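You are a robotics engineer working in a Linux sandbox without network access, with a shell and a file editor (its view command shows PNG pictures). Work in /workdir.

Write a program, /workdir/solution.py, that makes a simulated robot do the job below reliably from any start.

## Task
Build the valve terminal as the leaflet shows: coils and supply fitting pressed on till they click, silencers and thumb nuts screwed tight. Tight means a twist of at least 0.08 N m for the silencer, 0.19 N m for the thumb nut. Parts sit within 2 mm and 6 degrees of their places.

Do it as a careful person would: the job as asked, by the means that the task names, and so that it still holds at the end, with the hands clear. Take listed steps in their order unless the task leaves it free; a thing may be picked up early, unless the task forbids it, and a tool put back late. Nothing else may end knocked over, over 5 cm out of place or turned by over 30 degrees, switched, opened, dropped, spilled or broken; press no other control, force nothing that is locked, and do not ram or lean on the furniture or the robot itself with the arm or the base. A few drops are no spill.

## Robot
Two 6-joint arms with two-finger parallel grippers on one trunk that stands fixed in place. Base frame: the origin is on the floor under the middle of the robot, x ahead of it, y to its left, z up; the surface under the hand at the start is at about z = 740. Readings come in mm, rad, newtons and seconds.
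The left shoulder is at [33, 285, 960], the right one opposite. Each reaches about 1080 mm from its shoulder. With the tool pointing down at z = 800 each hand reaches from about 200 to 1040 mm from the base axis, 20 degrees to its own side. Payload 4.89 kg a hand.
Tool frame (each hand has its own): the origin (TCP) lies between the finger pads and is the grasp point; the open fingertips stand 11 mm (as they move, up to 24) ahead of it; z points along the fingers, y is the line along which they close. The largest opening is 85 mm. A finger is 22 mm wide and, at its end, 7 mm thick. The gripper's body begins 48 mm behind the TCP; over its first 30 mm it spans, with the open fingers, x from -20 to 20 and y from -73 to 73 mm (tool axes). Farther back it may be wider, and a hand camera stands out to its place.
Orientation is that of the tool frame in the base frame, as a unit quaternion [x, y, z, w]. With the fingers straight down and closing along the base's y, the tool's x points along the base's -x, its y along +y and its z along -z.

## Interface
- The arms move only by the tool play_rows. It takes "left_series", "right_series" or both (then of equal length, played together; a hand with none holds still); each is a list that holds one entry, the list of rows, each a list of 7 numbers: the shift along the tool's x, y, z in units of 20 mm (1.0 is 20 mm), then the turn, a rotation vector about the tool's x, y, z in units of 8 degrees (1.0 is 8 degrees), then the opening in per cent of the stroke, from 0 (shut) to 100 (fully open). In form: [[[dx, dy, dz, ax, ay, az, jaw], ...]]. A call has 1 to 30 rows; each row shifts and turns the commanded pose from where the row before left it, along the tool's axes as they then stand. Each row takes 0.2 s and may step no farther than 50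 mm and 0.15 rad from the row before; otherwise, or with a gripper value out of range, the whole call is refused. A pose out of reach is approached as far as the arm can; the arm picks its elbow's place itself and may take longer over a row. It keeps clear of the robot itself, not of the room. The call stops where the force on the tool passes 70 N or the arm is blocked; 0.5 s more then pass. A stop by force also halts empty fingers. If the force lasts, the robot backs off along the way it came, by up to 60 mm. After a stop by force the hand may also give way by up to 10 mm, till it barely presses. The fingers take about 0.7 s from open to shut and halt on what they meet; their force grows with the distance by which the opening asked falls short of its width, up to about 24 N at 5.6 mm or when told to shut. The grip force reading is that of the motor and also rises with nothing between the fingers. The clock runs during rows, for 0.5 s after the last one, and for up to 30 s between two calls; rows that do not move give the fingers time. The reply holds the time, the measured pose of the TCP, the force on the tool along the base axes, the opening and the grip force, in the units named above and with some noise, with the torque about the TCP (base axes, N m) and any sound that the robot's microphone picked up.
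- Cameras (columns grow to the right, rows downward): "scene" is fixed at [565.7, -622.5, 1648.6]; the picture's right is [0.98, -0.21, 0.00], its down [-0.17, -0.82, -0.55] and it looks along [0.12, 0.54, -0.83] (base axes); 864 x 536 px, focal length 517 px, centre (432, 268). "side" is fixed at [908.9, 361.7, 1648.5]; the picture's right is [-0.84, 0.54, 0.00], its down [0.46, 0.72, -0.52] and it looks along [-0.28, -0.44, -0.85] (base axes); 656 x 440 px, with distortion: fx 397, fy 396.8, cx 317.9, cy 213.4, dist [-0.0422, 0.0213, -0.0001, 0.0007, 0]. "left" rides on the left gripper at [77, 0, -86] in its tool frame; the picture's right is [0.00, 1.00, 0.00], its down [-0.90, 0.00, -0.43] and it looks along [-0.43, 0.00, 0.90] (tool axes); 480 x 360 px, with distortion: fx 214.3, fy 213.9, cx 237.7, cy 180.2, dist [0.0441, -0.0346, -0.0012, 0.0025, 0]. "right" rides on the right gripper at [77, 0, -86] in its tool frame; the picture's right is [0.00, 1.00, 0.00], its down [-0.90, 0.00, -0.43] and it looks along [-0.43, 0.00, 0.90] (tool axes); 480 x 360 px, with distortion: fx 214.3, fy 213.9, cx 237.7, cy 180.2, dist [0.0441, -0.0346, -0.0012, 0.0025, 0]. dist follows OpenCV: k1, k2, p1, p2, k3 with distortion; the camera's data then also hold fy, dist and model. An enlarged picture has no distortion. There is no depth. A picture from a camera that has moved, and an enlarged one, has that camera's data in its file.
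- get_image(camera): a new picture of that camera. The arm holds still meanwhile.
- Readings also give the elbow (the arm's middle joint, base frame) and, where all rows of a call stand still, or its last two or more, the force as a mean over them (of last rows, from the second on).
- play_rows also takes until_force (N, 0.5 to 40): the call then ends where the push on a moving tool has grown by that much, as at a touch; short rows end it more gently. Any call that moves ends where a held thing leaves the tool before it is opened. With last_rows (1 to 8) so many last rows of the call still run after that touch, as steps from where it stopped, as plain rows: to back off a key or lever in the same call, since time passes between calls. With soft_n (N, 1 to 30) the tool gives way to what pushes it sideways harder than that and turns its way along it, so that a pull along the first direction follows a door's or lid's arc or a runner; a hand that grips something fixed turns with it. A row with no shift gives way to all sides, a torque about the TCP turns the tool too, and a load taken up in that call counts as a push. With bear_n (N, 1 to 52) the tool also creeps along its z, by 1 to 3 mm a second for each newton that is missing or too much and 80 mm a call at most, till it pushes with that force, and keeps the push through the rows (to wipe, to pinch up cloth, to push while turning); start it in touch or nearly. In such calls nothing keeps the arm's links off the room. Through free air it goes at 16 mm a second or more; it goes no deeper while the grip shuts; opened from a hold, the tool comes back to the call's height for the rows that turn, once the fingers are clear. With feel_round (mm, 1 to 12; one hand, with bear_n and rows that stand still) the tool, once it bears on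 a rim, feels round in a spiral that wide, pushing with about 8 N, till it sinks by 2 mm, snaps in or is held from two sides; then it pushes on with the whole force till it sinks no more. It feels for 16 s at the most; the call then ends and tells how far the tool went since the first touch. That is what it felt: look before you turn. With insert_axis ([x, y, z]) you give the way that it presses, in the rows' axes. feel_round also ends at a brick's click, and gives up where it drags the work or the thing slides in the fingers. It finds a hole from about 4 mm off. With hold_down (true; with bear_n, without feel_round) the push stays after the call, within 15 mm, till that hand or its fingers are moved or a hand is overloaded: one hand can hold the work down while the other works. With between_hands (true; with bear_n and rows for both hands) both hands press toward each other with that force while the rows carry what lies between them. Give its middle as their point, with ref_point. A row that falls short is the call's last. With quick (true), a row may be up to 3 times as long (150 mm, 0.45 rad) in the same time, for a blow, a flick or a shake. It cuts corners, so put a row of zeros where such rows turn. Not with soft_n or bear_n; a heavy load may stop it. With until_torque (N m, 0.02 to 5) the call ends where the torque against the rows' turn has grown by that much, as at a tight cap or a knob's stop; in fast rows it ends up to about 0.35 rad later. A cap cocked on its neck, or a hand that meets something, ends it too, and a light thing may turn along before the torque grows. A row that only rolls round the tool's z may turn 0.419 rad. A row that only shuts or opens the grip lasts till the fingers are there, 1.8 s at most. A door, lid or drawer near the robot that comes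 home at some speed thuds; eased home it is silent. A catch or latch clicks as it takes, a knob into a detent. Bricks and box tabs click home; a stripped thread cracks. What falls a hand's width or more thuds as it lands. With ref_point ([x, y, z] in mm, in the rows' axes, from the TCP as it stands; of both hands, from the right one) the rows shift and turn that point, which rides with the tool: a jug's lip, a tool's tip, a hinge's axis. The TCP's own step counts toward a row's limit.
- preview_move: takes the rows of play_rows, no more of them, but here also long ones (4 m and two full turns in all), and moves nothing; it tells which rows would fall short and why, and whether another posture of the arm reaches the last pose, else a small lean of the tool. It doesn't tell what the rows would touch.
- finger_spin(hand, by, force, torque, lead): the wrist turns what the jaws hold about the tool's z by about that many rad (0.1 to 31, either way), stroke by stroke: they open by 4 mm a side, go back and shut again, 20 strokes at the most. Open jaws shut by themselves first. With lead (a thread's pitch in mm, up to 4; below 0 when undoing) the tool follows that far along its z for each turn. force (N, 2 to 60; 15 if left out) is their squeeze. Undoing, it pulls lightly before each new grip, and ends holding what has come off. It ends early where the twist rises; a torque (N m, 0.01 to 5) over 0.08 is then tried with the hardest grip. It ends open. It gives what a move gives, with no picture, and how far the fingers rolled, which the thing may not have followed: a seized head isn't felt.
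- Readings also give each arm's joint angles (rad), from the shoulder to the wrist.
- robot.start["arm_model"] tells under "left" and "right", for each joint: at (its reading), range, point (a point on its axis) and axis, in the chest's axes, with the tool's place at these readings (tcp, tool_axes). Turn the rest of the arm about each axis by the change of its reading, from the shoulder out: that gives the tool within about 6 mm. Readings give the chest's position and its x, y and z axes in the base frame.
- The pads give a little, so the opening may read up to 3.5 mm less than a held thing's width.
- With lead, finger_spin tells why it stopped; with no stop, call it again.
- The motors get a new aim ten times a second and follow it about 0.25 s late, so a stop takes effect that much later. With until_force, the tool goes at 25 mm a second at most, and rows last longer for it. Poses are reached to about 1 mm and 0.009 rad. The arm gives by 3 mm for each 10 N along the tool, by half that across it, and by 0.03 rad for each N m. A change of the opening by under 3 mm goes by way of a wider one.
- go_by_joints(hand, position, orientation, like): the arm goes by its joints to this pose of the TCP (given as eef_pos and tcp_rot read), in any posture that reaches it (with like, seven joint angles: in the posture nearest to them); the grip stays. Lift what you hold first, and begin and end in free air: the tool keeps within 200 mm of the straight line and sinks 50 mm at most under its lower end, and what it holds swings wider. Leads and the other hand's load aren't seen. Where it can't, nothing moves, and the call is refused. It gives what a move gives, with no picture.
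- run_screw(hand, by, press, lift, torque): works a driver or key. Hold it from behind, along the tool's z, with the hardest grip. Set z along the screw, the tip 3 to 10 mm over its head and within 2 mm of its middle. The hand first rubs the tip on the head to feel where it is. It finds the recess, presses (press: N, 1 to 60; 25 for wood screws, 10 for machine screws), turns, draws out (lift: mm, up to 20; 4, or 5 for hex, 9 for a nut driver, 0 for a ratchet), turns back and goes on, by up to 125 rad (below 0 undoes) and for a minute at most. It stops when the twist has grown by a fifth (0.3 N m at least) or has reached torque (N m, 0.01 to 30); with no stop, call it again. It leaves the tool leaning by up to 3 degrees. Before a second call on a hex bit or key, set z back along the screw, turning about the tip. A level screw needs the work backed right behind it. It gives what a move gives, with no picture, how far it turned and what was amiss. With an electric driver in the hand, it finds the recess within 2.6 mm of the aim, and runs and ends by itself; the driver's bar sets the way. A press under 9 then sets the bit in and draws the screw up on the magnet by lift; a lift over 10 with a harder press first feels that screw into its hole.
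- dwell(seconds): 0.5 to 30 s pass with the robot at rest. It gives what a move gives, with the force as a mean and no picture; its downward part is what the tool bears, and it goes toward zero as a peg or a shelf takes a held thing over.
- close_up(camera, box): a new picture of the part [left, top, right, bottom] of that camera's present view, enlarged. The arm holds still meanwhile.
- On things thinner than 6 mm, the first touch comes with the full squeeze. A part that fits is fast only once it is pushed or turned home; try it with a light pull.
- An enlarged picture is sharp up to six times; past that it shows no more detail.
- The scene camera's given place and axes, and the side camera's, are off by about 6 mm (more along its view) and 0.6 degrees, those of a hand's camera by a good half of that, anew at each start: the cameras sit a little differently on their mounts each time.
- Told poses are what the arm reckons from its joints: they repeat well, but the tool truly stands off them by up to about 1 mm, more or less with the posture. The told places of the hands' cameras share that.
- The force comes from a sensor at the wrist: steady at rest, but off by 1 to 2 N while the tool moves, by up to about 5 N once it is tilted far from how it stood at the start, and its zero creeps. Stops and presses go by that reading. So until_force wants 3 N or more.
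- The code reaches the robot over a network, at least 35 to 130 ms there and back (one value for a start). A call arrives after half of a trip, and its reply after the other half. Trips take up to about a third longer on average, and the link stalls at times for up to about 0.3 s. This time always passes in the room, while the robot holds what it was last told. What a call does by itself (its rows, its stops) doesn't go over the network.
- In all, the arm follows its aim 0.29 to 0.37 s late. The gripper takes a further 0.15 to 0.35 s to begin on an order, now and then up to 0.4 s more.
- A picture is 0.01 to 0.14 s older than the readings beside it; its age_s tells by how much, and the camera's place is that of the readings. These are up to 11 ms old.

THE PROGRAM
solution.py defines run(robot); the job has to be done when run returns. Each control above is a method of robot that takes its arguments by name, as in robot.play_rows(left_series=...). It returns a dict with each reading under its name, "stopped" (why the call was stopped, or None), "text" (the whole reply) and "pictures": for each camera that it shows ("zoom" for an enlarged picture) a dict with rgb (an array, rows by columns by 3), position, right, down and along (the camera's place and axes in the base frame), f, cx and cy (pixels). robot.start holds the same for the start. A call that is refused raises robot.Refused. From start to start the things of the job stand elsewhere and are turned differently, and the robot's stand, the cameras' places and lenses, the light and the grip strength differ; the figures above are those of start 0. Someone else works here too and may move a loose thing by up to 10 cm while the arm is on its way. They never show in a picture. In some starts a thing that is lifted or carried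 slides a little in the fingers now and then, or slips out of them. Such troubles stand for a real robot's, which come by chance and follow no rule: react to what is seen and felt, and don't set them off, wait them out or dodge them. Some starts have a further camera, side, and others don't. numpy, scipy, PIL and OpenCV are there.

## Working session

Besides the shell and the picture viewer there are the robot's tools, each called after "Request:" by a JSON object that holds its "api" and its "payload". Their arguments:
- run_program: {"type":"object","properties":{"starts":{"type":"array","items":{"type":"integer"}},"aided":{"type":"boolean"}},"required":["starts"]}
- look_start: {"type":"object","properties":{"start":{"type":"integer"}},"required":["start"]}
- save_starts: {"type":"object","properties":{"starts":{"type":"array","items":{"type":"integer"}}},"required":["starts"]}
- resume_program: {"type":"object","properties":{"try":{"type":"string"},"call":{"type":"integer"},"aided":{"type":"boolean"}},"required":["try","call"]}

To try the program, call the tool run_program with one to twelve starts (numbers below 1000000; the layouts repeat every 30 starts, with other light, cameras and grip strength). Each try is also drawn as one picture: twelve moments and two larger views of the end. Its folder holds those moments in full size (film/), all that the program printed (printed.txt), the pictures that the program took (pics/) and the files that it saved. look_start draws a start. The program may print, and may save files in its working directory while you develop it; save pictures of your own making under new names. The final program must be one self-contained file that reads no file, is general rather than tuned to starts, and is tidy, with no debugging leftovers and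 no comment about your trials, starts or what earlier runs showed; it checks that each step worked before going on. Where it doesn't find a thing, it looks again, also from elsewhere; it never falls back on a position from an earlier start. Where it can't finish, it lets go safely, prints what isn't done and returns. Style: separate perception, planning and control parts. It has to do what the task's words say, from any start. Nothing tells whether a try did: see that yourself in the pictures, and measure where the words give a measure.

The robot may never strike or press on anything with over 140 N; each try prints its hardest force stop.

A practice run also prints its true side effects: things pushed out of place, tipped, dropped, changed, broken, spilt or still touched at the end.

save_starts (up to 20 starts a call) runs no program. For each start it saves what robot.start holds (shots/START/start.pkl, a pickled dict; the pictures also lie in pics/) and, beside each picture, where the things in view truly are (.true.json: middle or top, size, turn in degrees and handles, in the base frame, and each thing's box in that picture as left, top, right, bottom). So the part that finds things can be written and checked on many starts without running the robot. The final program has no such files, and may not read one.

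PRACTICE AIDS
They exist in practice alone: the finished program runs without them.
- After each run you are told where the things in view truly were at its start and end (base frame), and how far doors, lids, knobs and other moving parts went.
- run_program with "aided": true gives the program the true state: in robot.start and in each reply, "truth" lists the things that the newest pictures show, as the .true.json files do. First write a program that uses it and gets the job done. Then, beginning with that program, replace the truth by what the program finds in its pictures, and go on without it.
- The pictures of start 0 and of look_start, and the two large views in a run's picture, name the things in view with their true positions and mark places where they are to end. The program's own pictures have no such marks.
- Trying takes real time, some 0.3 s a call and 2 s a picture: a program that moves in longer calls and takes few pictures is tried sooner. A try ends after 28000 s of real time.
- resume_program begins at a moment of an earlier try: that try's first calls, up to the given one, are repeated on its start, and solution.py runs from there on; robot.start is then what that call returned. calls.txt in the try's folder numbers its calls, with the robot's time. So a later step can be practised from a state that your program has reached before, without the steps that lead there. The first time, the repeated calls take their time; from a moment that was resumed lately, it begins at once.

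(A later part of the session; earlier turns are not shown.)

```bash
cd /workdir; cat dev/src/1_geometry.py dev/src/2a_body.py dev/src/2b_models.py dev/src/3a_fit.py
```

```text
"""Builds the valve terminal with two arms and their hand cameras.

The file has six parts:
  GEOMETRY    poses as 4 x 4 matrices, in mm
  SHAPES      the parts, the bench and the gripper as boxes and cylinders
  PERCEPTION  finds those shapes in pictures by their edges and colours
  PLANNING    reach, clearance, grasps, regrasps and viewpoints
  CONTROL     moves of one arm, guarded by force
  JOB         the steps of the leaflet, each with its check
"""
import copy
import itertools
import re
from collections import Counter, namedtuple
from dataclasses import dataclass, field
from functools import cached_property, lru_cache, partial

import cv2
import numpy as np
from scipy.optimize import least_squares
from scipy.spatial.transform import Rotation

# ======================================================================
# GEOMETRY
# ======================================================================

UP = np.array([0.0, 0.0, 1.0])


def shift(x=0.0, y=0.0, z=0.0):
    pose = np.eye(4)
    pose[:3, 3] = x, y, z
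    return pose


def turn(axis, degrees):
    i, j = {"x": (1, 2), "y": (2, 0), "z": (0, 1)}[axis]
    c, s = np.cos(np.radians(degrees)), np.sin(np.radians(degrees))
    pose = np.eye(4)
    pose[i, i], pose[i, j], pose[j, i], pose[j, j] = c, -s, s, c
    return pose


def make_pose(position, axes):
    pose = np.eye(4)
    pose[:3, :3], pose[:3, 3] = axes, position
    return pose


def inverse(pose):
    return make_pose(-pose[:3, :3].T @ pose[:3, 3], pose[:3, :3].T)


def apply(pose, points):
    return np.asarray(points, float) @ pose[:3, :3].T + pose[:3, 3]


def moved(pose, step):
    """The pose shifted by step[:3] and turned about its own origin by the rotation vector step[3:]."""
    step = np.asarray(step, float)
    return make_pose(pose[:3, 3] + step[:3], cv2.Rodrigues(step[3:].copy())[0] @ pose[:3, :3])


def step_between(start, end):
    """The step for which moved(start, step) is end."""
    rotation = Rotation.from_matrix(end[:3, :3] @ start[:3, :3].T)
    return np.concatenate([end[:3, 3] - start[:3, 3], rotation.as_rotvec()])


def norm(vectors):
    return np.sqrt(np.sum(np.square(vectors), axis=-1))


def unit(vectors):
    return vectors / np.maximum(norm(vectors), 1e-12)[..., None]


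def angle_between(a, b):
    return np.degrees(np.arccos(np.clip(unit(a) @ unit(b), -1, 1)))


def heading(vector):
    return np.degrees(np.arctan2(vector[1], vector[0]))


def tilt(pose):
    return angle_between(pose[:3, 2], UP)


def raised(pose, height):
    return shift(0, 0, height) @ pose


def swing(a, b, pivot=(0, 0, 0)):
    """The shortest turn about the pivot that takes direction a to direction b."""
    rotation = np.radians(angle_between(a, b)) * unit(np.cross(a, b))
    return moved(shift(*pivot), [0, 0, 0, *rotation]) @ inverse(shift(*pivot))


def wrapped(degrees):
    return (degrees + 180) % 360 - 180


def grid(*ranges):
    return np.stack(np.meshgrid(*ranges, indexing="ij"), -1).reshape(-1, len(ranges)).astype(float)


def pointing_down(yaw=0.0, pitch=0.0):
    """A tool that points down, with its camera facing along yaw, and is tipped that way by pitch."""
    return turn("z", yaw) @ turn("y", 180 - pitch)


# ======================================================================
# SHAPES
# ======================================================================

# A SHADED solid may look just like the bench. A VAGUE one hides things and takes up room,
# but its edges aren't looked for.
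METAL, WHITE, BLACK, DIM, GREEN, BLUE, RED, GOLD, CREAM, SHADED, BACKGROUND, VAGUE = range(12)

Solid = namedtuple("Solid", "low high round paint")
Outline = namedtuple("Outline", "points sideways behind ahead")
Placed = namedtuple("Placed", "body pose")


def box(x, y, z, paint):
    """A box from a range along each axis; a single number r stands for (-r, r)."""
    low, high = zip(*[r if isinstance(r, tuple) else (-r, r) for r in (x, y, z)])
    return Solid(low, high, False, paint)


def cylinder(x, y, radius, z, paint):
    return Solid((x - radius, y - radius, z[0]), (x + radius, y + radius, z[1]), True, paint)


def on_top(z, layer=1):
    """The z range of a flat mark on a face at that height."""
    return z - 0.2, z + 0.01 * layer


def bevelled(solid, bevel):
    """Three boxes whose joint outline is that of the box with bevelled edges."""
    insets = bevel * (1 - np.eye(3))
    return [Solid(solid.low + inset, solid.high - inset, False, solid.paint) for inset in insets]


def spaced(start, end, spacing):
    count = max(1, round(abs(end - start) / spacing))
    return start + (end - start) * (np.arange(count) + 0.5) / count


class Body:
    """A rigid thing made of boxes and of cylinders along its z. Its edges are looked for at points spacing mm
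    apart, but at no more than per_edge points each."""

    def __init__(self, solids, spacing=2.0, per_edge=60):
        self.solids, self.spacing, self.per_edge = solids, spacing, per_edge
        self.low = np.array([s.low for s in solids], float)
        self.high = np.array([s.high for s in solids], float)
        self.round = np.array([s.round for s in solids])
        self.paint = np.array([s.paint for s in solids])
        self.middles, self.halves = (self.low + self.high) / 2, (self.high - self.low) / 2
        self.corners = grid(*zip(self.low.min(0), self.high.max(0)))
        self.middle = self.corners.mean(0)
        self.radius = norm(self.corners[0] - self.middle)

    @cached_property
    def edges(self):
        """Points on all edges and rims, with the direction of the edge at each."""
        points, directions = [], []
        for low, high, middle, half, is_round in zip(self.low, self.high, self.middles, self.halves, self.round):
            levels = [high[2]] if half[2] < 0.15 else [low[2], high[2]]
            if is_round:
                angles = spaced(0, 2 * np.pi, min(self.spacing / half[0], 0.4))
                for z in levels:
                    points.append(np.c_[middle[:2] + half[0] * np.c_[np.cos(angles), np.sin(angles)], z + 0 * angles])
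                    directions.append(np.c_[-np.sin(angles), np.cos(angles), 0 * angles])
                continue
            for axis in np.flatnonzero(half > 0.6):
                ranges = [(low[0], high[0]), (low[1], high[1]), levels]
                ranges[axis] = spaced(low[axis], high[axis], max(self.spacing, 2 * half[axis] / self.per_edge))
                points.append(grid(*ranges))
                directions.append(np.tile(np.eye(3)[axis], (len(points[-1]), 1)))
        return np.concatenate(points), np.concatenate(directions)

    @cached_property
    def skin(self):
        """Points all over the surface, for clearance checks."""
        points = []
        for low, high, middle, half, is_round in zip(self.low, self.high, self.middles, self.halves, self.round):
            if half[2] < 0.15:
                continue
            ranges = [np.linspace(a, b, 2 + int((b - a) / max(4, self.spacing))) for a, b in zip(low, high)]
            if is_round:
                angle, z = grid(spaced(0, 2 * np.pi, min(max(3, self.spacing) / half[0], 0.8)), ranges[2]).T
                points.append(np.c_[middle[:2] + half[0] * np.c_[np.cos(angle), np.sin(angle)], z])
            else:
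                block = grid(*ranges)
                points.append(block[(np.abs(block - middle) > half - 1e-6).any(1)])
        points = np.concatenate(points)
        return points[np.unique(np.round(points / 0.7), axis=0, return_index=True)[1]]

    def distance(self, points):
        """How far each point lies outside the body; below zero inside."""
        offset = np.abs(points[:, None] - self.middles)
        beyond = offset - self.halves
        beyond[:, self.round, 0] = norm(offset[:, self.round, :2]) - self.halves[self.round, 0]
        beyond[:, self.round, 1] = -np.inf
        return (norm(np.maximum(beyond, 0)) + np.minimum(beyond.max(2), 0)).min(1)

    def cast(self, eye, rays, shrink=0.0):
        """For each ray from the eye: the distance to the first solid, its paint and the face that is hit."""
        slopes = 1 / np.where(np.abs(rays) < 1e-9, 1e-9, rays)
        centre = (self.middles - eye).T[:, None] * slopes.T[:, :, None]
        span = (self.halves - shrink).T[:, None] * np.abs(slopes).T[:, :, None]
        if self.round.any():
            axes, flat = self.middles[self.round, :2] - eye[:2], rays[:, :2]
            length = np.maximum(np.sum(flat ** 2, 1), 1e-12)[:, None]
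            nearest = flat @ axes.T / length
            square = nearest ** 2 - (np.sum(axes ** 2, 1) - (self.halves[self.round, 0] - shrink) ** 2) / length
            centre[0][:, self.round], span[0][:, self.round] = nearest, np.sign(square) * np.sqrt(np.abs(square))
        entries = centre - span
        depth = entries.max(0)
        depth[(depth > (centre + span).min(0)) | (depth < 0)] = np.inf
        rows, first = np.arange(len(rays)), depth.argmin(1)
        depth = depth[rows, first]
        return depth, np.where(np.isfinite(depth), self.paint[first], BACKGROUND), entries[:, rows, first].argmax(0)

    def flanks(self, eye):
        """Points on the lines along which the cylinders turn away from the eye."""
        points = [np.empty((0, 3))]
        for middle, half in zip(self.middles[self.round], self.halves[self.round]):
            toward = eye[:2] - middle[:2]
            if half[2] > 0.6 and norm(toward) > 1.5 * half[0]:
                angles = np.arctan2(toward[1], toward[0]) + np.arccos(half[0] / norm(toward)) * np.array([-1, 1])
                steep = max(0.2, norm(toward) / norm(eye - middle))
                heights = middle[2] + spaced(-half[2], half[2], min(self.spacing, 2) / steep)
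                angle, z = grid(angles, heights).T
                points.append(np.c_[middle[:2] + half[0] * np.c_[np.cos(angle), np.sin(angle)], z])
        return np.concatenate(points)

    def outline(self, eye):
        """The edge points that show from the eye, with the paint on either side of them."""
        flanks = self.flanks(eye)
        points = np.concatenate([self.edges[0], flanks])
        directions = np.concatenate([self.edges[1], np.tile(UP, (len(flanks), 1))])
        seen = self.cast(eye, unit(points - eye), 0.04)[0] > norm(points - eye) - 0.3
        points = points[seen]
        sideways = unit(np.cross(points - eye, directions[seen]))
        beside = np.concatenate([points - 0.12 * sideways, points + 0.12 * sideways])
        depth, paint, face = (a.reshape(2, -1) for a in self.cast(eye, unit(beside - eye)))
        stepped = (face[0] != face[1]) | (np.abs(np.diff(np.minimum(depth, 1e6), axis=0)[0]) > 4)
        shows = (paint[0] != paint[1]) | (stepped & ~np.isin(paint[0], (BLACK, DIM, CREAM, SHADED, BACKGROUND)))
        shows &= (paint != VAGUE).all(0)
        return Outline(points[shows], sideways[shows], paint[0, shows], paint[1, shows])


def joined(things):
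    """Things that stand square to the first of them, as one body."""
    first, solids = things[0], []
    for body, pose in things:
        offset = apply(inverse(first.pose), pose[:3, 3])
        solids += [solid._replace(low=solid.low + offset, high=solid.high + offset) for solid in body.solids]
    return Placed(Body(solids, first.body.spacing), first.pose)


# The manifold's frame: the origin lies on its bright face, amid the four stations; x points to the rear,
# y toward station 1. Each part's frame: the origin lies in its underside, on its bore or between its holes.

BENCH_Z = 740.0
MANIFOLD_HEIGHT = 24.0
STATIONS = (57, 19, -19, -57)
SUPPLY_PORT = (-16, 137)
EXHAUST_PORTS = ((28, 137), (28, -137))
STUDS = ((-2, 100), (-2, -100))
BLOCK_TOP, POST_TOP, STUD_TOP, PIN_TOP = 6.0, 34.8, 53.2, 10.0
VALVE_X, STEM_X, STEM_FOOT, STEM_TOP = -0.7, 41.5, 14.0, 41.0


def ring(x, y, outer, inner, z):
    return [cylinder(x, y, outer, on_top(z), METAL), cylinder(x, y, inner, on_top(z, 2), BLACK)]


def pin(x, y, radius, z, paint):
    shoulder = z[1] - 0.45 * radius
    return [cylinder(x, y, radius, (z[0], shoulder), paint), cylinder(x, y, 0.67 * radius, (shoulder, z[1]), paint)]


def manifold_body():
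    solids = [box((-33.9, 45.6), 82, (-24, 0), METAL), *ring(*SUPPLY_PORT, 7.55, 5, 6.2)]
    for ends, port, stud in zip(((82, 157), (-157, -82)), EXHAUST_PORTS, STUDS):
        solids += [*bevelled(box((-34, 45.8), ends, (-24, 5.8), BLACK), 1), *ring(*port, 7.55, 5, 6.2),
                   cylinder(*stud, 7, (5.8, POST_TOP), VAGUE), *pin(*stud, 2.95, (POST_TOP, STUD_TOP), METAL)]
    for y in STATIONS:
        solids += [cylinder(x, y, 2.6, on_top(0), BLACK) for x in (-10, 0, 10)]
        solids += [cylinder(x, y, 1.9, (0, 9.5), DIM) for x in (-21, 21)]
        solids.append(box((-44, -33.9), (y - 13, y + 13), (-19, -6), VAGUE))
    return Body(solids, 3)


def valve_body(paint):
    return Body([box(29, 9.85, (0, 30), paint), box((29, 64.9), 9.85, (0, 13.85), paint),
                 *bevelled(box((-34, -28), 9.4, (0, 28.5), BLACK), 0.7),
                 *pin(STEM_X, 0, 3.92, (13.85, STEM_TOP), METAL),
                 cylinder(19, 0, 3, on_top(30.35), WHITE), box((-25.5, -14.5), 8, on_top(30.3), WHITE)])


MANIFOLD = manifold_body()
PLATE = Body([box(29, 10, (0, 4.95), GREEN), *(cylinder(x, 0, 4.55, on_top(5), DIM) for x in (-10, 0, 10)),
              *(cylinder(x, 0, 2.28, on_top(4.95), DIM) for x in (-21, 21))], 1.5)
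COIL = Body([*bevelled(box((-10, 13.8), 9.9, (0, 28), BLACK), 1), *bevelled(box((13, 21.8), 7, (7, 22.8), METAL), 0.4),
             *ring(0, 0, 7.04, 4.2, 28.5)], 1.5)
BAR = Body([box(7.9, 111.9, (0, 5.95), METAL), *(cylinder(0, y, 3.8, on_top(5.95), DIM) for y in (-100, 100))],
           1.5, per_edge=18)
NUT = Body([cylinder(0, 0, 6.5, (0, 4), METAL), cylinder(0, 0, 12.1, (4, 14), METAL),
            cylinder(0, 0, 3.3, on_top(14.1), DIM), cylinder(0, 0, 3.3, (-0.02, 0.1), DIM)], 1.5)
SILENCER = Body([cylinder(0, 0, 4.6, (0, 7.8), BLACK), cylinder(0, 0, 8.2, (7.8, 13), BLACK),
                 cylinder(0, 0, 8, (13, 41), SHADED), cylinder(0, 0, 7.6, (41, 42.1), CREAM),
                 cylinder(0, 0, 6, (42.1, 42.9), CREAM)], 1.5)
FITTING = Body([cylinder(0, 0, 4.4, (0, 7), METAL), cylinder(0, 0, 6.95, (7, 21.1), METAL),
                cylinder(0, 0, 7.1, (21.1, 26), BLUE), cylinder(0, 0, 2.9, on_top(26), DIM)], 1.5)

# A rest is a way of lying on the bench: a turn, a height above the bench, and after how many degrees about
# the vertical it looks the same (0 for a round thing). A kind's first rest is the way up that it is built in.
# In a slanted rest the part is propped up; without the prop it falls into its first rest.
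# A grip closes along an axis in the part's frame; the fingertips reach bite mm below its middle.
# A part counts as found where the share "sure" of its outline shows.
Rest = namedtuple("Rest", "turn height period", defaults=(0.0, 360))
Grip = namedtuple("Grip", "middle axis width bite")
Kind = namedtuple("Kind", "name body paint sure rests grips")

X, Y, Z = np.eye(3)
< truncated lines 333-335 >
...(UPRIGHT, 0, 0), Rest(turn("y", 90)), Rest(turn("y", 180), 0, 0))
BOX_RESTS = tuple(Rest(turn("x", roll)) for roll in (0, 90, -90))
FLAT_RESTS = (Rest(UPRIGHT, 0, 180), Rest(UPRIGHT, RACK_HEIGHT, 180))

SUPPLY_FITTING = Kind("supply fitting", FITTING, BLUE, 0.58, ROUND_RESTS,
                      (Grip((0, 0, 18), Y, 14, 6), Grip((0, 0, 13), Z, 26, 5)))
SILENCERS = Kind("silencer", SILENCER, CREAM, 0.52, ROUND_RESTS,
                 (Grip((0, 0, 30), Y, 16, 7), Grip((0, 0, 17), Y, 16, 6), Grip((0, 0, 21.5), Z, 43, 5)))
SEAL_PLATES = Kind("seal plate", PLATE, GREEN, 0.65,
                   (*FLAT_RESTS, Rest(turn("y", 19)), Rest(turn("x", 42)), Rest(turn("x", 90))),
                   (Grip((0, 0, 2.5), X, 58, 1.7), *(Grip((x, 0, 2.5), Y, 20, 1.7) for x in (0, -12, 12)),
                    Grip((0, 5, 2.5), Z, 5, 3)))
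VALVES = {paint: Kind(f"{name} valve", valve_body(paint), paint, 0.6, BOX_RESTS,
                      (*(Grip((x, 0, 24), Y, 20, 6) for x in (4, -10, 16)), Grip((5.7, 0, 27), X, 79, 5),
                       *(Grip((x, 0, 15), Z, 30, 5) for x in (4, -12))))
          for name, paint in (("blue", BLUE), ("red", RED), ("gold", GOLD))}
COILS = Kind("coil", COIL, BLACK, 0.62, (*BOX_RESTS, *(Rest(turn("y", pitch)) for pitch in (-90, 90, 180))),
             (Grip((1, 0, 21), Y, 20, 6), Grip((6, 0, 18), X, 32, 5), Grip((2, 0, 14), Z, 28, 5),
              *(Grip((6, -1.5 * side, 16), unit(X + 0.6 * side * Y), 35, 6) for side in (-1, 1))))
CLAMP_BAR = Kind("clamp bar", BAR, METAL, 0.65,
                 (*FLAT_RESTS, Rest(turn("x", 3.7)), Rest(turn("y", 54)), Rest(turn("y", 90), 0, 180)),
                 (*(Grip((0, y, 3), X, 16, 2.2) for y in (0, -20, 20, -40, 40)),
                  *(Grip((-4, y, 3), Z, 6, 3) for y in (0, -30, 30))))
THUMB_NUTS = Kind("thumb nut", NUT, METAL, 0.72, ROUND_RESTS, (Grip((0, 0, 9), Y, 24.5, 4), Grip((0, 0, 7), Z, 14, 2)))


def resting(body, rest, yaw=0.0, point=(0, 0, 0)):
    """The pose of a body at rest with its middle over the point."""
    pose = turn("z", yaw) @ rest.turn
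    x, y, _ = point - apply(pose, body.middle)
    return shift(x, y, BENCH_Z + rest.height - apply(pose, body.skin)[:, 2].min()) @ pose


def variants(kind, pose):
    """The poses in which the part looks just the same."""
    period = kind.rests[0].period
    if period == 0 and 20 < tilt(pose) < 160:
        return [pose @ turn("z", heading(-pose[2, :3]))]
    return [pose @ turn("z", spin) for spin in range(0, 360, period or 15)]


# What else belongs to the workbench, in the manifold's frame but with z = 0 on the bench.
WORK_AREA = Body([box((-225, 330), 470, (-10, 110), VAGUE)])
RACKS = Body([box((-143, -108), (180, 370), (0, RACK_HEIGHT), METAL),
              box((-154, -124), (-346, -190), (0, RACK_HEIGHT), METAL),
              *(box((-153, -113), (y - 12, y + 12), (0, RACK_HEIGHT), METAL) for y in (-70, 70)),
              box((-3, 15), 174, (0, 10), METAL)])
MARKINGS = Body([box((-235, 500), y, (-1, 0), VAGUE) for y in ((-369, -358), (-382, -379), (423, 437))] +
                [box((x - 1, x + 1), (-552, -380), (-1, 0), VAGUE) for x in (-184, 146)] +
                [box((-260, -228), 600, (-1, 0), VAGUE)])
NEXT_STATION = Body([*(cylinder(x, y, 22, (0, 28), VAGUE) for x in (21, 101) for y in (-426, -506)),
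                     *(cylinder(x, y, 11, (0, 25), VAGUE) for x in (-139, -59) for y in (-426, -506)),
                     box((-200, 120), (-900, -580), (0, 110), VAGUE)])

# The leaflet's frame: the origin lies amid its lower edge, x runs up the sheet. Two of its panels show
# the valves of stations 1 to 4 in full colour.
LEAFLET_LEAN = turn("y", -60)
LEAFLET = Body([box((0, 305), 213.5, (-2, 0), WHITE),
                *(box((30, 58), y, on_top(0), BLACK) for y in ((-191, -165), (-106.5, -80)))], 8)
LEAFLET_FOOT = Body([box((0, 195), 213.5, (-1, 0), VAGUE)])
LEAFLET_VALVES = (((138, 149), (135, 140), (132, 131), (129, 122)),
                  ((47.5, -115.3), (47.5, -128.7), (47.5, -142), (47.5, -155.5)))
NEXT_LEAFLET = shift(200, -675) @ LEAFLET_LEAN


def tip_reach(opening):
    """How far the fingertips stand ahead of the TCP; they swing on links 57.5 mm long."""
    return np.sqrt(57.5 ** 2 - (opening / 2 - 5.7) ** 2) - 32.8


def both_sides(x, y, z):
    return [box(x, y, z, BLACK), box(x, (-y[1], -y[0]), z, BLACK)]


@lru_cache(maxsize=64)
def pads(opening):
    """The two pads with their rounded corners."""
    half, tip = opening / 2, tip_reach(opening)
    return Body([solid for a in np.radians([0, 22, 45, 68, 90]) for solid in
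                 both_sides(6 + 5 * np.cos(a), (half, half + 6.6), (tip - 37.5, tip - 5 + 5 * np.sin(a)))], 1)


@lru_cache(maxsize=256)
def fingers(opening):
    """Pads, fingers, links and palm in the tool's frame."""
    half, tip = opening / 2, tip_reach(opening)
    return Body([*both_sides(11, (half, half + 7.5), (tip - 37.5, tip)),
                 *both_sides(8, (half + 7, half + 15), (tip - 42, tip - 6)),
                 *both_sides(18, (half, half + 23), (tip - 58, tip - 38)),
                 *both_sides(15, (half + 22, half + 35), (tip - 58, tip - 43)),
                 *both_sides(20, (half * 0.6, half * 0.7 + 44), (tip - 75, tip - 58)),
                 box(20, 72, (-95, -48), BLACK)])


FULL_OPENING = 85.0

# The rest of the hand: the palm, the camera on its bracket, the socket opposite and the wrist.
HAND = Body([box(20, 72, (-95, -48), VAGUE), box((20, 98), 26, (-124, -82), VAGUE),
             box((-55, -20), 16, (-124, -86), VAGUE), cylinder(0, 0, 45, (-240, -80), VAGUE)], 12)


# ======================================================================
# PERCEPTION
# ======================================================================

Matches = namedtuple("Matches", "points normals pixels strength weight scale")

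CAMERA_MOUNT = make_pose((77, 0, -86), (turn("y", -25.46) @ turn("z", 90))[:3, :3])

# How far a fit may move a pose: along x, y, z in mm and about them in rad.
FLAT = (30, 30, 0.05, 0.0005, 0.0005, 1)
FREE = (30, 30, 8, 0.3, 0.3, 1)


def ramp(values, zero, one):
    return np.clip((values - zero) / (one - zero), 0, 1)


def likeness(colours):
    """How well each colour, given relative to the bench's grey, suits each paint (first axis)."""
    r, g, b = np.moveaxis(colours, -1, 0)
    light = (r + g + b) / 3
    scale = light + 0.15
    green = ramp((g - np.maximum(r, b)) / scale, 0.04, 0.13)
    blue = ramp((b - r) / scale, 0.22, 0.42) * ramp((b - g) / scale, 0.03, 0.12)
    red = ramp((r - g) / scale, 0.2, 0.4) * ramp((g - b) / (np.abs(r - b) + 0.02), 0.42, 0.25)
    gold = ramp((g - b) / scale, 0.2, 0.36) * ramp((r - g) / scale, 0.0, 0.08)
    warm = (r - b) / scale
    cream = ramp(warm, 0.02, 0.06) * ramp(warm, 0.42, 0.3) * ramp((g - b) / scale, 0.015, 0.045) * ramp(light, 0.15, 0.3)
    plain = ramp((np.maximum(np.maximum(r, g), b) - np.minimum(np.minimum(r, g), b)) / scale, 0.45, 0.25)
    metal, white = plain * ramp(light, 0.2, 0.45), plain * ramp(light, 0.45, 0.7)
    black, dim = plain * ramp(light, 0.68, 0.48), ramp(light, 1.5, 0.6)
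    return np.stack([metal, white, black, dim, green, blue, red, gold, cream, plain * ramp(light, 0.1, 0.25), np.ones_like(r)])


def agreement(like, behind, ahead):
    """How well an edge's sides suit their paints; like(paints, side) is the likeness on side -1 or 1."""
    result = 1.0
    for own, other, side in ((behind, ahead, -1), (ahead, behind, 1)):
        marked = ((own == BACKGROUND) & ~np.isin(other, (METAL, WHITE, DIM, SHADED)))[:, None]
        value = like(np.where(marked[:, 0], other, own), side)
        result = result * np.where(marked, 1 - 0.7 * value, 0.1 + 0.9 * value)
    return result


def first_hits(eye, rays, things, shrink=0.0):
    """For each ray from the eye: the distance to the first of the things, and its paint there."""
    depth, paint = np.full(len(rays), np.inf), np.full(len(rays), BACKGROUND)
    for body, pose in things:
        toward = apply(pose, body.middle) - eye
        near = toward @ toward - (rays @ toward) ** 2 < body.radius ** 2
        if near.any():
            hit, hit_paint, _ = body.cast(apply(inverse(pose), eye), rays[near] @ pose[:3, :3], shrink)
            paint[near] = np.where(hit < depth[near], hit_paint, paint[near])
            depth[near] = np.minimum(hit, depth[near])
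    return depth, paint


class View:
    """A picture without distortion from a hand's camera."""

    def __init__(self, picture, tool, opening, camera):
        self.rgb, self.f = picture["rgb"], picture["f"]
        self.centre = np.array([picture["cx"], picture["cy"]]) - 0.5
        self.size = np.array(self.rgb.shape[1::-1])
        self.tool, self.opening, self.camera = tool, opening, camera

    @property
    def pose(self):
        return self.tool @ self.camera.mount

    @property
    def eye(self):
        return self.pose[:3, 3]

    @cached_property
    def grey(self):
        """The colour that the bench has in this picture."""
        light = (self.rgb[::4, ::4] / self.camera.tint).min(2)
        lit = light[(light > 0.6 * self.camera.level) & (light < 1.3 * self.camera.level)]
        level = np.median(lit) if lit.size > 0.05 * light.size else self.camera.level
        return np.float32(self.camera.tint * level)

    @property
    def colours(self):
        return view_colours(self)

    def from_the_hand(self):
        """The same picture, with the tool's frame in place of the base frame."""
        view = copy.copy(self)
        view.tool = np.eye(4)
        return view

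    def project(self, points):
        local = apply(inverse(self.pose), points)
        return local[..., :2] / np.maximum(local[..., 2:], 1) * self.f + self.centre

    def at_height(self, pixels, z):
        """The points at height z that the pixels show."""
        flat = (np.atleast_2d(pixels) - self.centre) / self.f
        rays = np.c_[flat, np.ones(len(flat))] @ self.pose[:3, :3].T
        return self.eye + rays * ((z - self.eye[2]) / np.minimum(rays[:, 2:], -0.05))

    def shows(self, points, others=(), border=3):
        """Which points lie in the picture, hidden neither by the fingers nor by the other things."""
        pixels = self.project(points)
        seen = ((pixels > border) & (pixels < self.size - 1 - border)).all(1)
        rays, things = points[seen] - self.eye, [Placed(fingers(round(self.opening, 1)), self.tool), *others]
        seen[seen] = first_hits(self.eye, unit(rays), things, -0.5)[0] > norm(rays) - 2.5
        return seen


@lru_cache(maxsize=48)
def view_colours(view):
    return cv2.GaussianBlur(np.float32(view.rgb) / view.grey, (0, 0), 0.7)


def edge_strength(contrast):
    return contrast ** 2 / (contrast ** 2 + 0.045 ** 2)


def match_edges(view, outline, pose, reach):
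    """Looks up to reach mm to both sides of each outline point for the edge that belongs to it."""
    points = apply(pose, outline.points)
    pixels = view.project(points)
    along = np.cross(outline.sideways @ pose[:3, :3].T, unit(points - view.eye))
    tangents = unit(view.project(points + 0.1 * along) - pixels)
    normals = tangents[:, ::-1] * (-1, 1)
    scale = view.f / norm(points.mean(0) - view.eye)
    span = max(2.5, reach * scale)
    offsets = np.arange(-int(span) - 3, int(span) + 4)
    across = pixels[:, None] + normals[:, None] * offsets[:, None]
    profile = np.mean([cv2.remap(view.colours, np.float32(across + t * tangents[:, None]), None, cv2.INTER_LINEAR,
                                 borderMode=cv2.BORDER_REPLICATE)
                       for t in np.array([-1, 0, 1]) * min(2.0, 0.5 * scale)], axis=0)
    contrast = norm(profile[:, 2:] - profile[:, :-2]) / np.sqrt(3)
    before, here, after = contrast[:, :-2], contrast[:, 1:-1], contrast[:, 2:]
    likes, rows = likeness(profile), np.arange(len(points))
    suits = agreement(lambda paints, side: likes[paints, rows, 2 + 2 * side:len(offsets) - 2 + 2 * side],
                      outline.behind, outline.ahead)
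    strength = edge_strength(here) * suits * ((here >= before) & (here > after))
    best = np.argmax(strength * here ** 0.3 * np.exp(-(offsets[2:-2] / span) ** 2), axis=1)
    a, b, c = before[rows, best], here[rows, best], after[rows, best]
    found = offsets[2:-2][best] + np.clip((a - c) / np.minimum(2 * (a - 2 * b + c), -1e-6), -0.5, 0.5)
    faint = (outline.behind == outline.ahead) | (np.minimum(outline.behind, outline.ahead) == SHADED)
    weight = np.where(faint, 0.1, 1)
    return Matches(outline.points, normals, pixels + normals * found[:, None], strength[rows, best], weight, scale)


def visible_outline(view, body, pose, others=()):
    outline = body.outline(apply(inverse(pose), view.eye))
    seen = view.shows(apply(pose, outline.points), others)
    return Outline(*(a[seen] for a in outline))


def misfit(view, matches, pose):
    """The distances in pixels between the outline's points and their edges."""
    return np.sum((view.project(apply(pose, matches.points)) - matches.pixels) * matches.normals, axis=1)


def on_edge(view, matches, pose):
    """From 0 to 1 for each of the outline's points: whether it lies on a clear edge."""
    return matches.strength * ramp(np.abs(misfit(view, matches, pose)) / (0.8 + 0.25 * matches.scale), 2, 1)


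def fit(body, pose, views, slack=FLAT, reaches=(4, 2, 1, 0.6), others=()):
    """Moves the body onto its edges in the views. Returns its pose and the share of its outline that is found."""
    start, stiffness, score = pose, np.diag(1 / np.square(slack)), 0.0
    for reach in reaches:
        outlines = [(view, visible_outline(view, body, pose, others)) for view in views]
        found = [(view, match_edges(view, o, pose, reach)) for view, o in outlines if len(o.points) >= 10]
        if not found:
            return start, 0.0
        for narrowing in (0.6, 0.4, 0.25, 0.25):
            matrix, vector = stiffness.copy(), stiffness @ step_between(pose, start)
            for view, matches in found:
                camera, points = view.pose, apply(pose, matches.points)
                local = apply(inverse(camera), points)
                slope = np.c_[matches.normals, -np.sum(matches.normals * local[:, :2], 1) / local[:, 2]]
                slope = (slope * view.f / local[:, 2:]) @ camera[:3, :3].T
                jacobian = np.c_[slope, np.cross(points - pose[:3, 3], slope)]
                errors = misfit(view, matches, pose)
                weights = matches.strength / (1 + (errors / max(0.8, narrowing * reach * matches.scale)) ** 2) ** 2
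                weights *= min(1, 60 / len(errors)) / (0.3 + 0.04 * matches.scale) ** 2
                matrix += jacobian.T @ (jacobian * weights[:, None])
                vector -= jacobian.T @ (errors * weights)
            pose = moved(pose, np.linalg.solve(matrix, vector))
        hits = [on_edge(view, matches, pose) for view, matches in found]
        score = float(np.average(np.concatenate(hits), weights=np.concatenate([m.weight for _, m in found])))
    return pose, score
```

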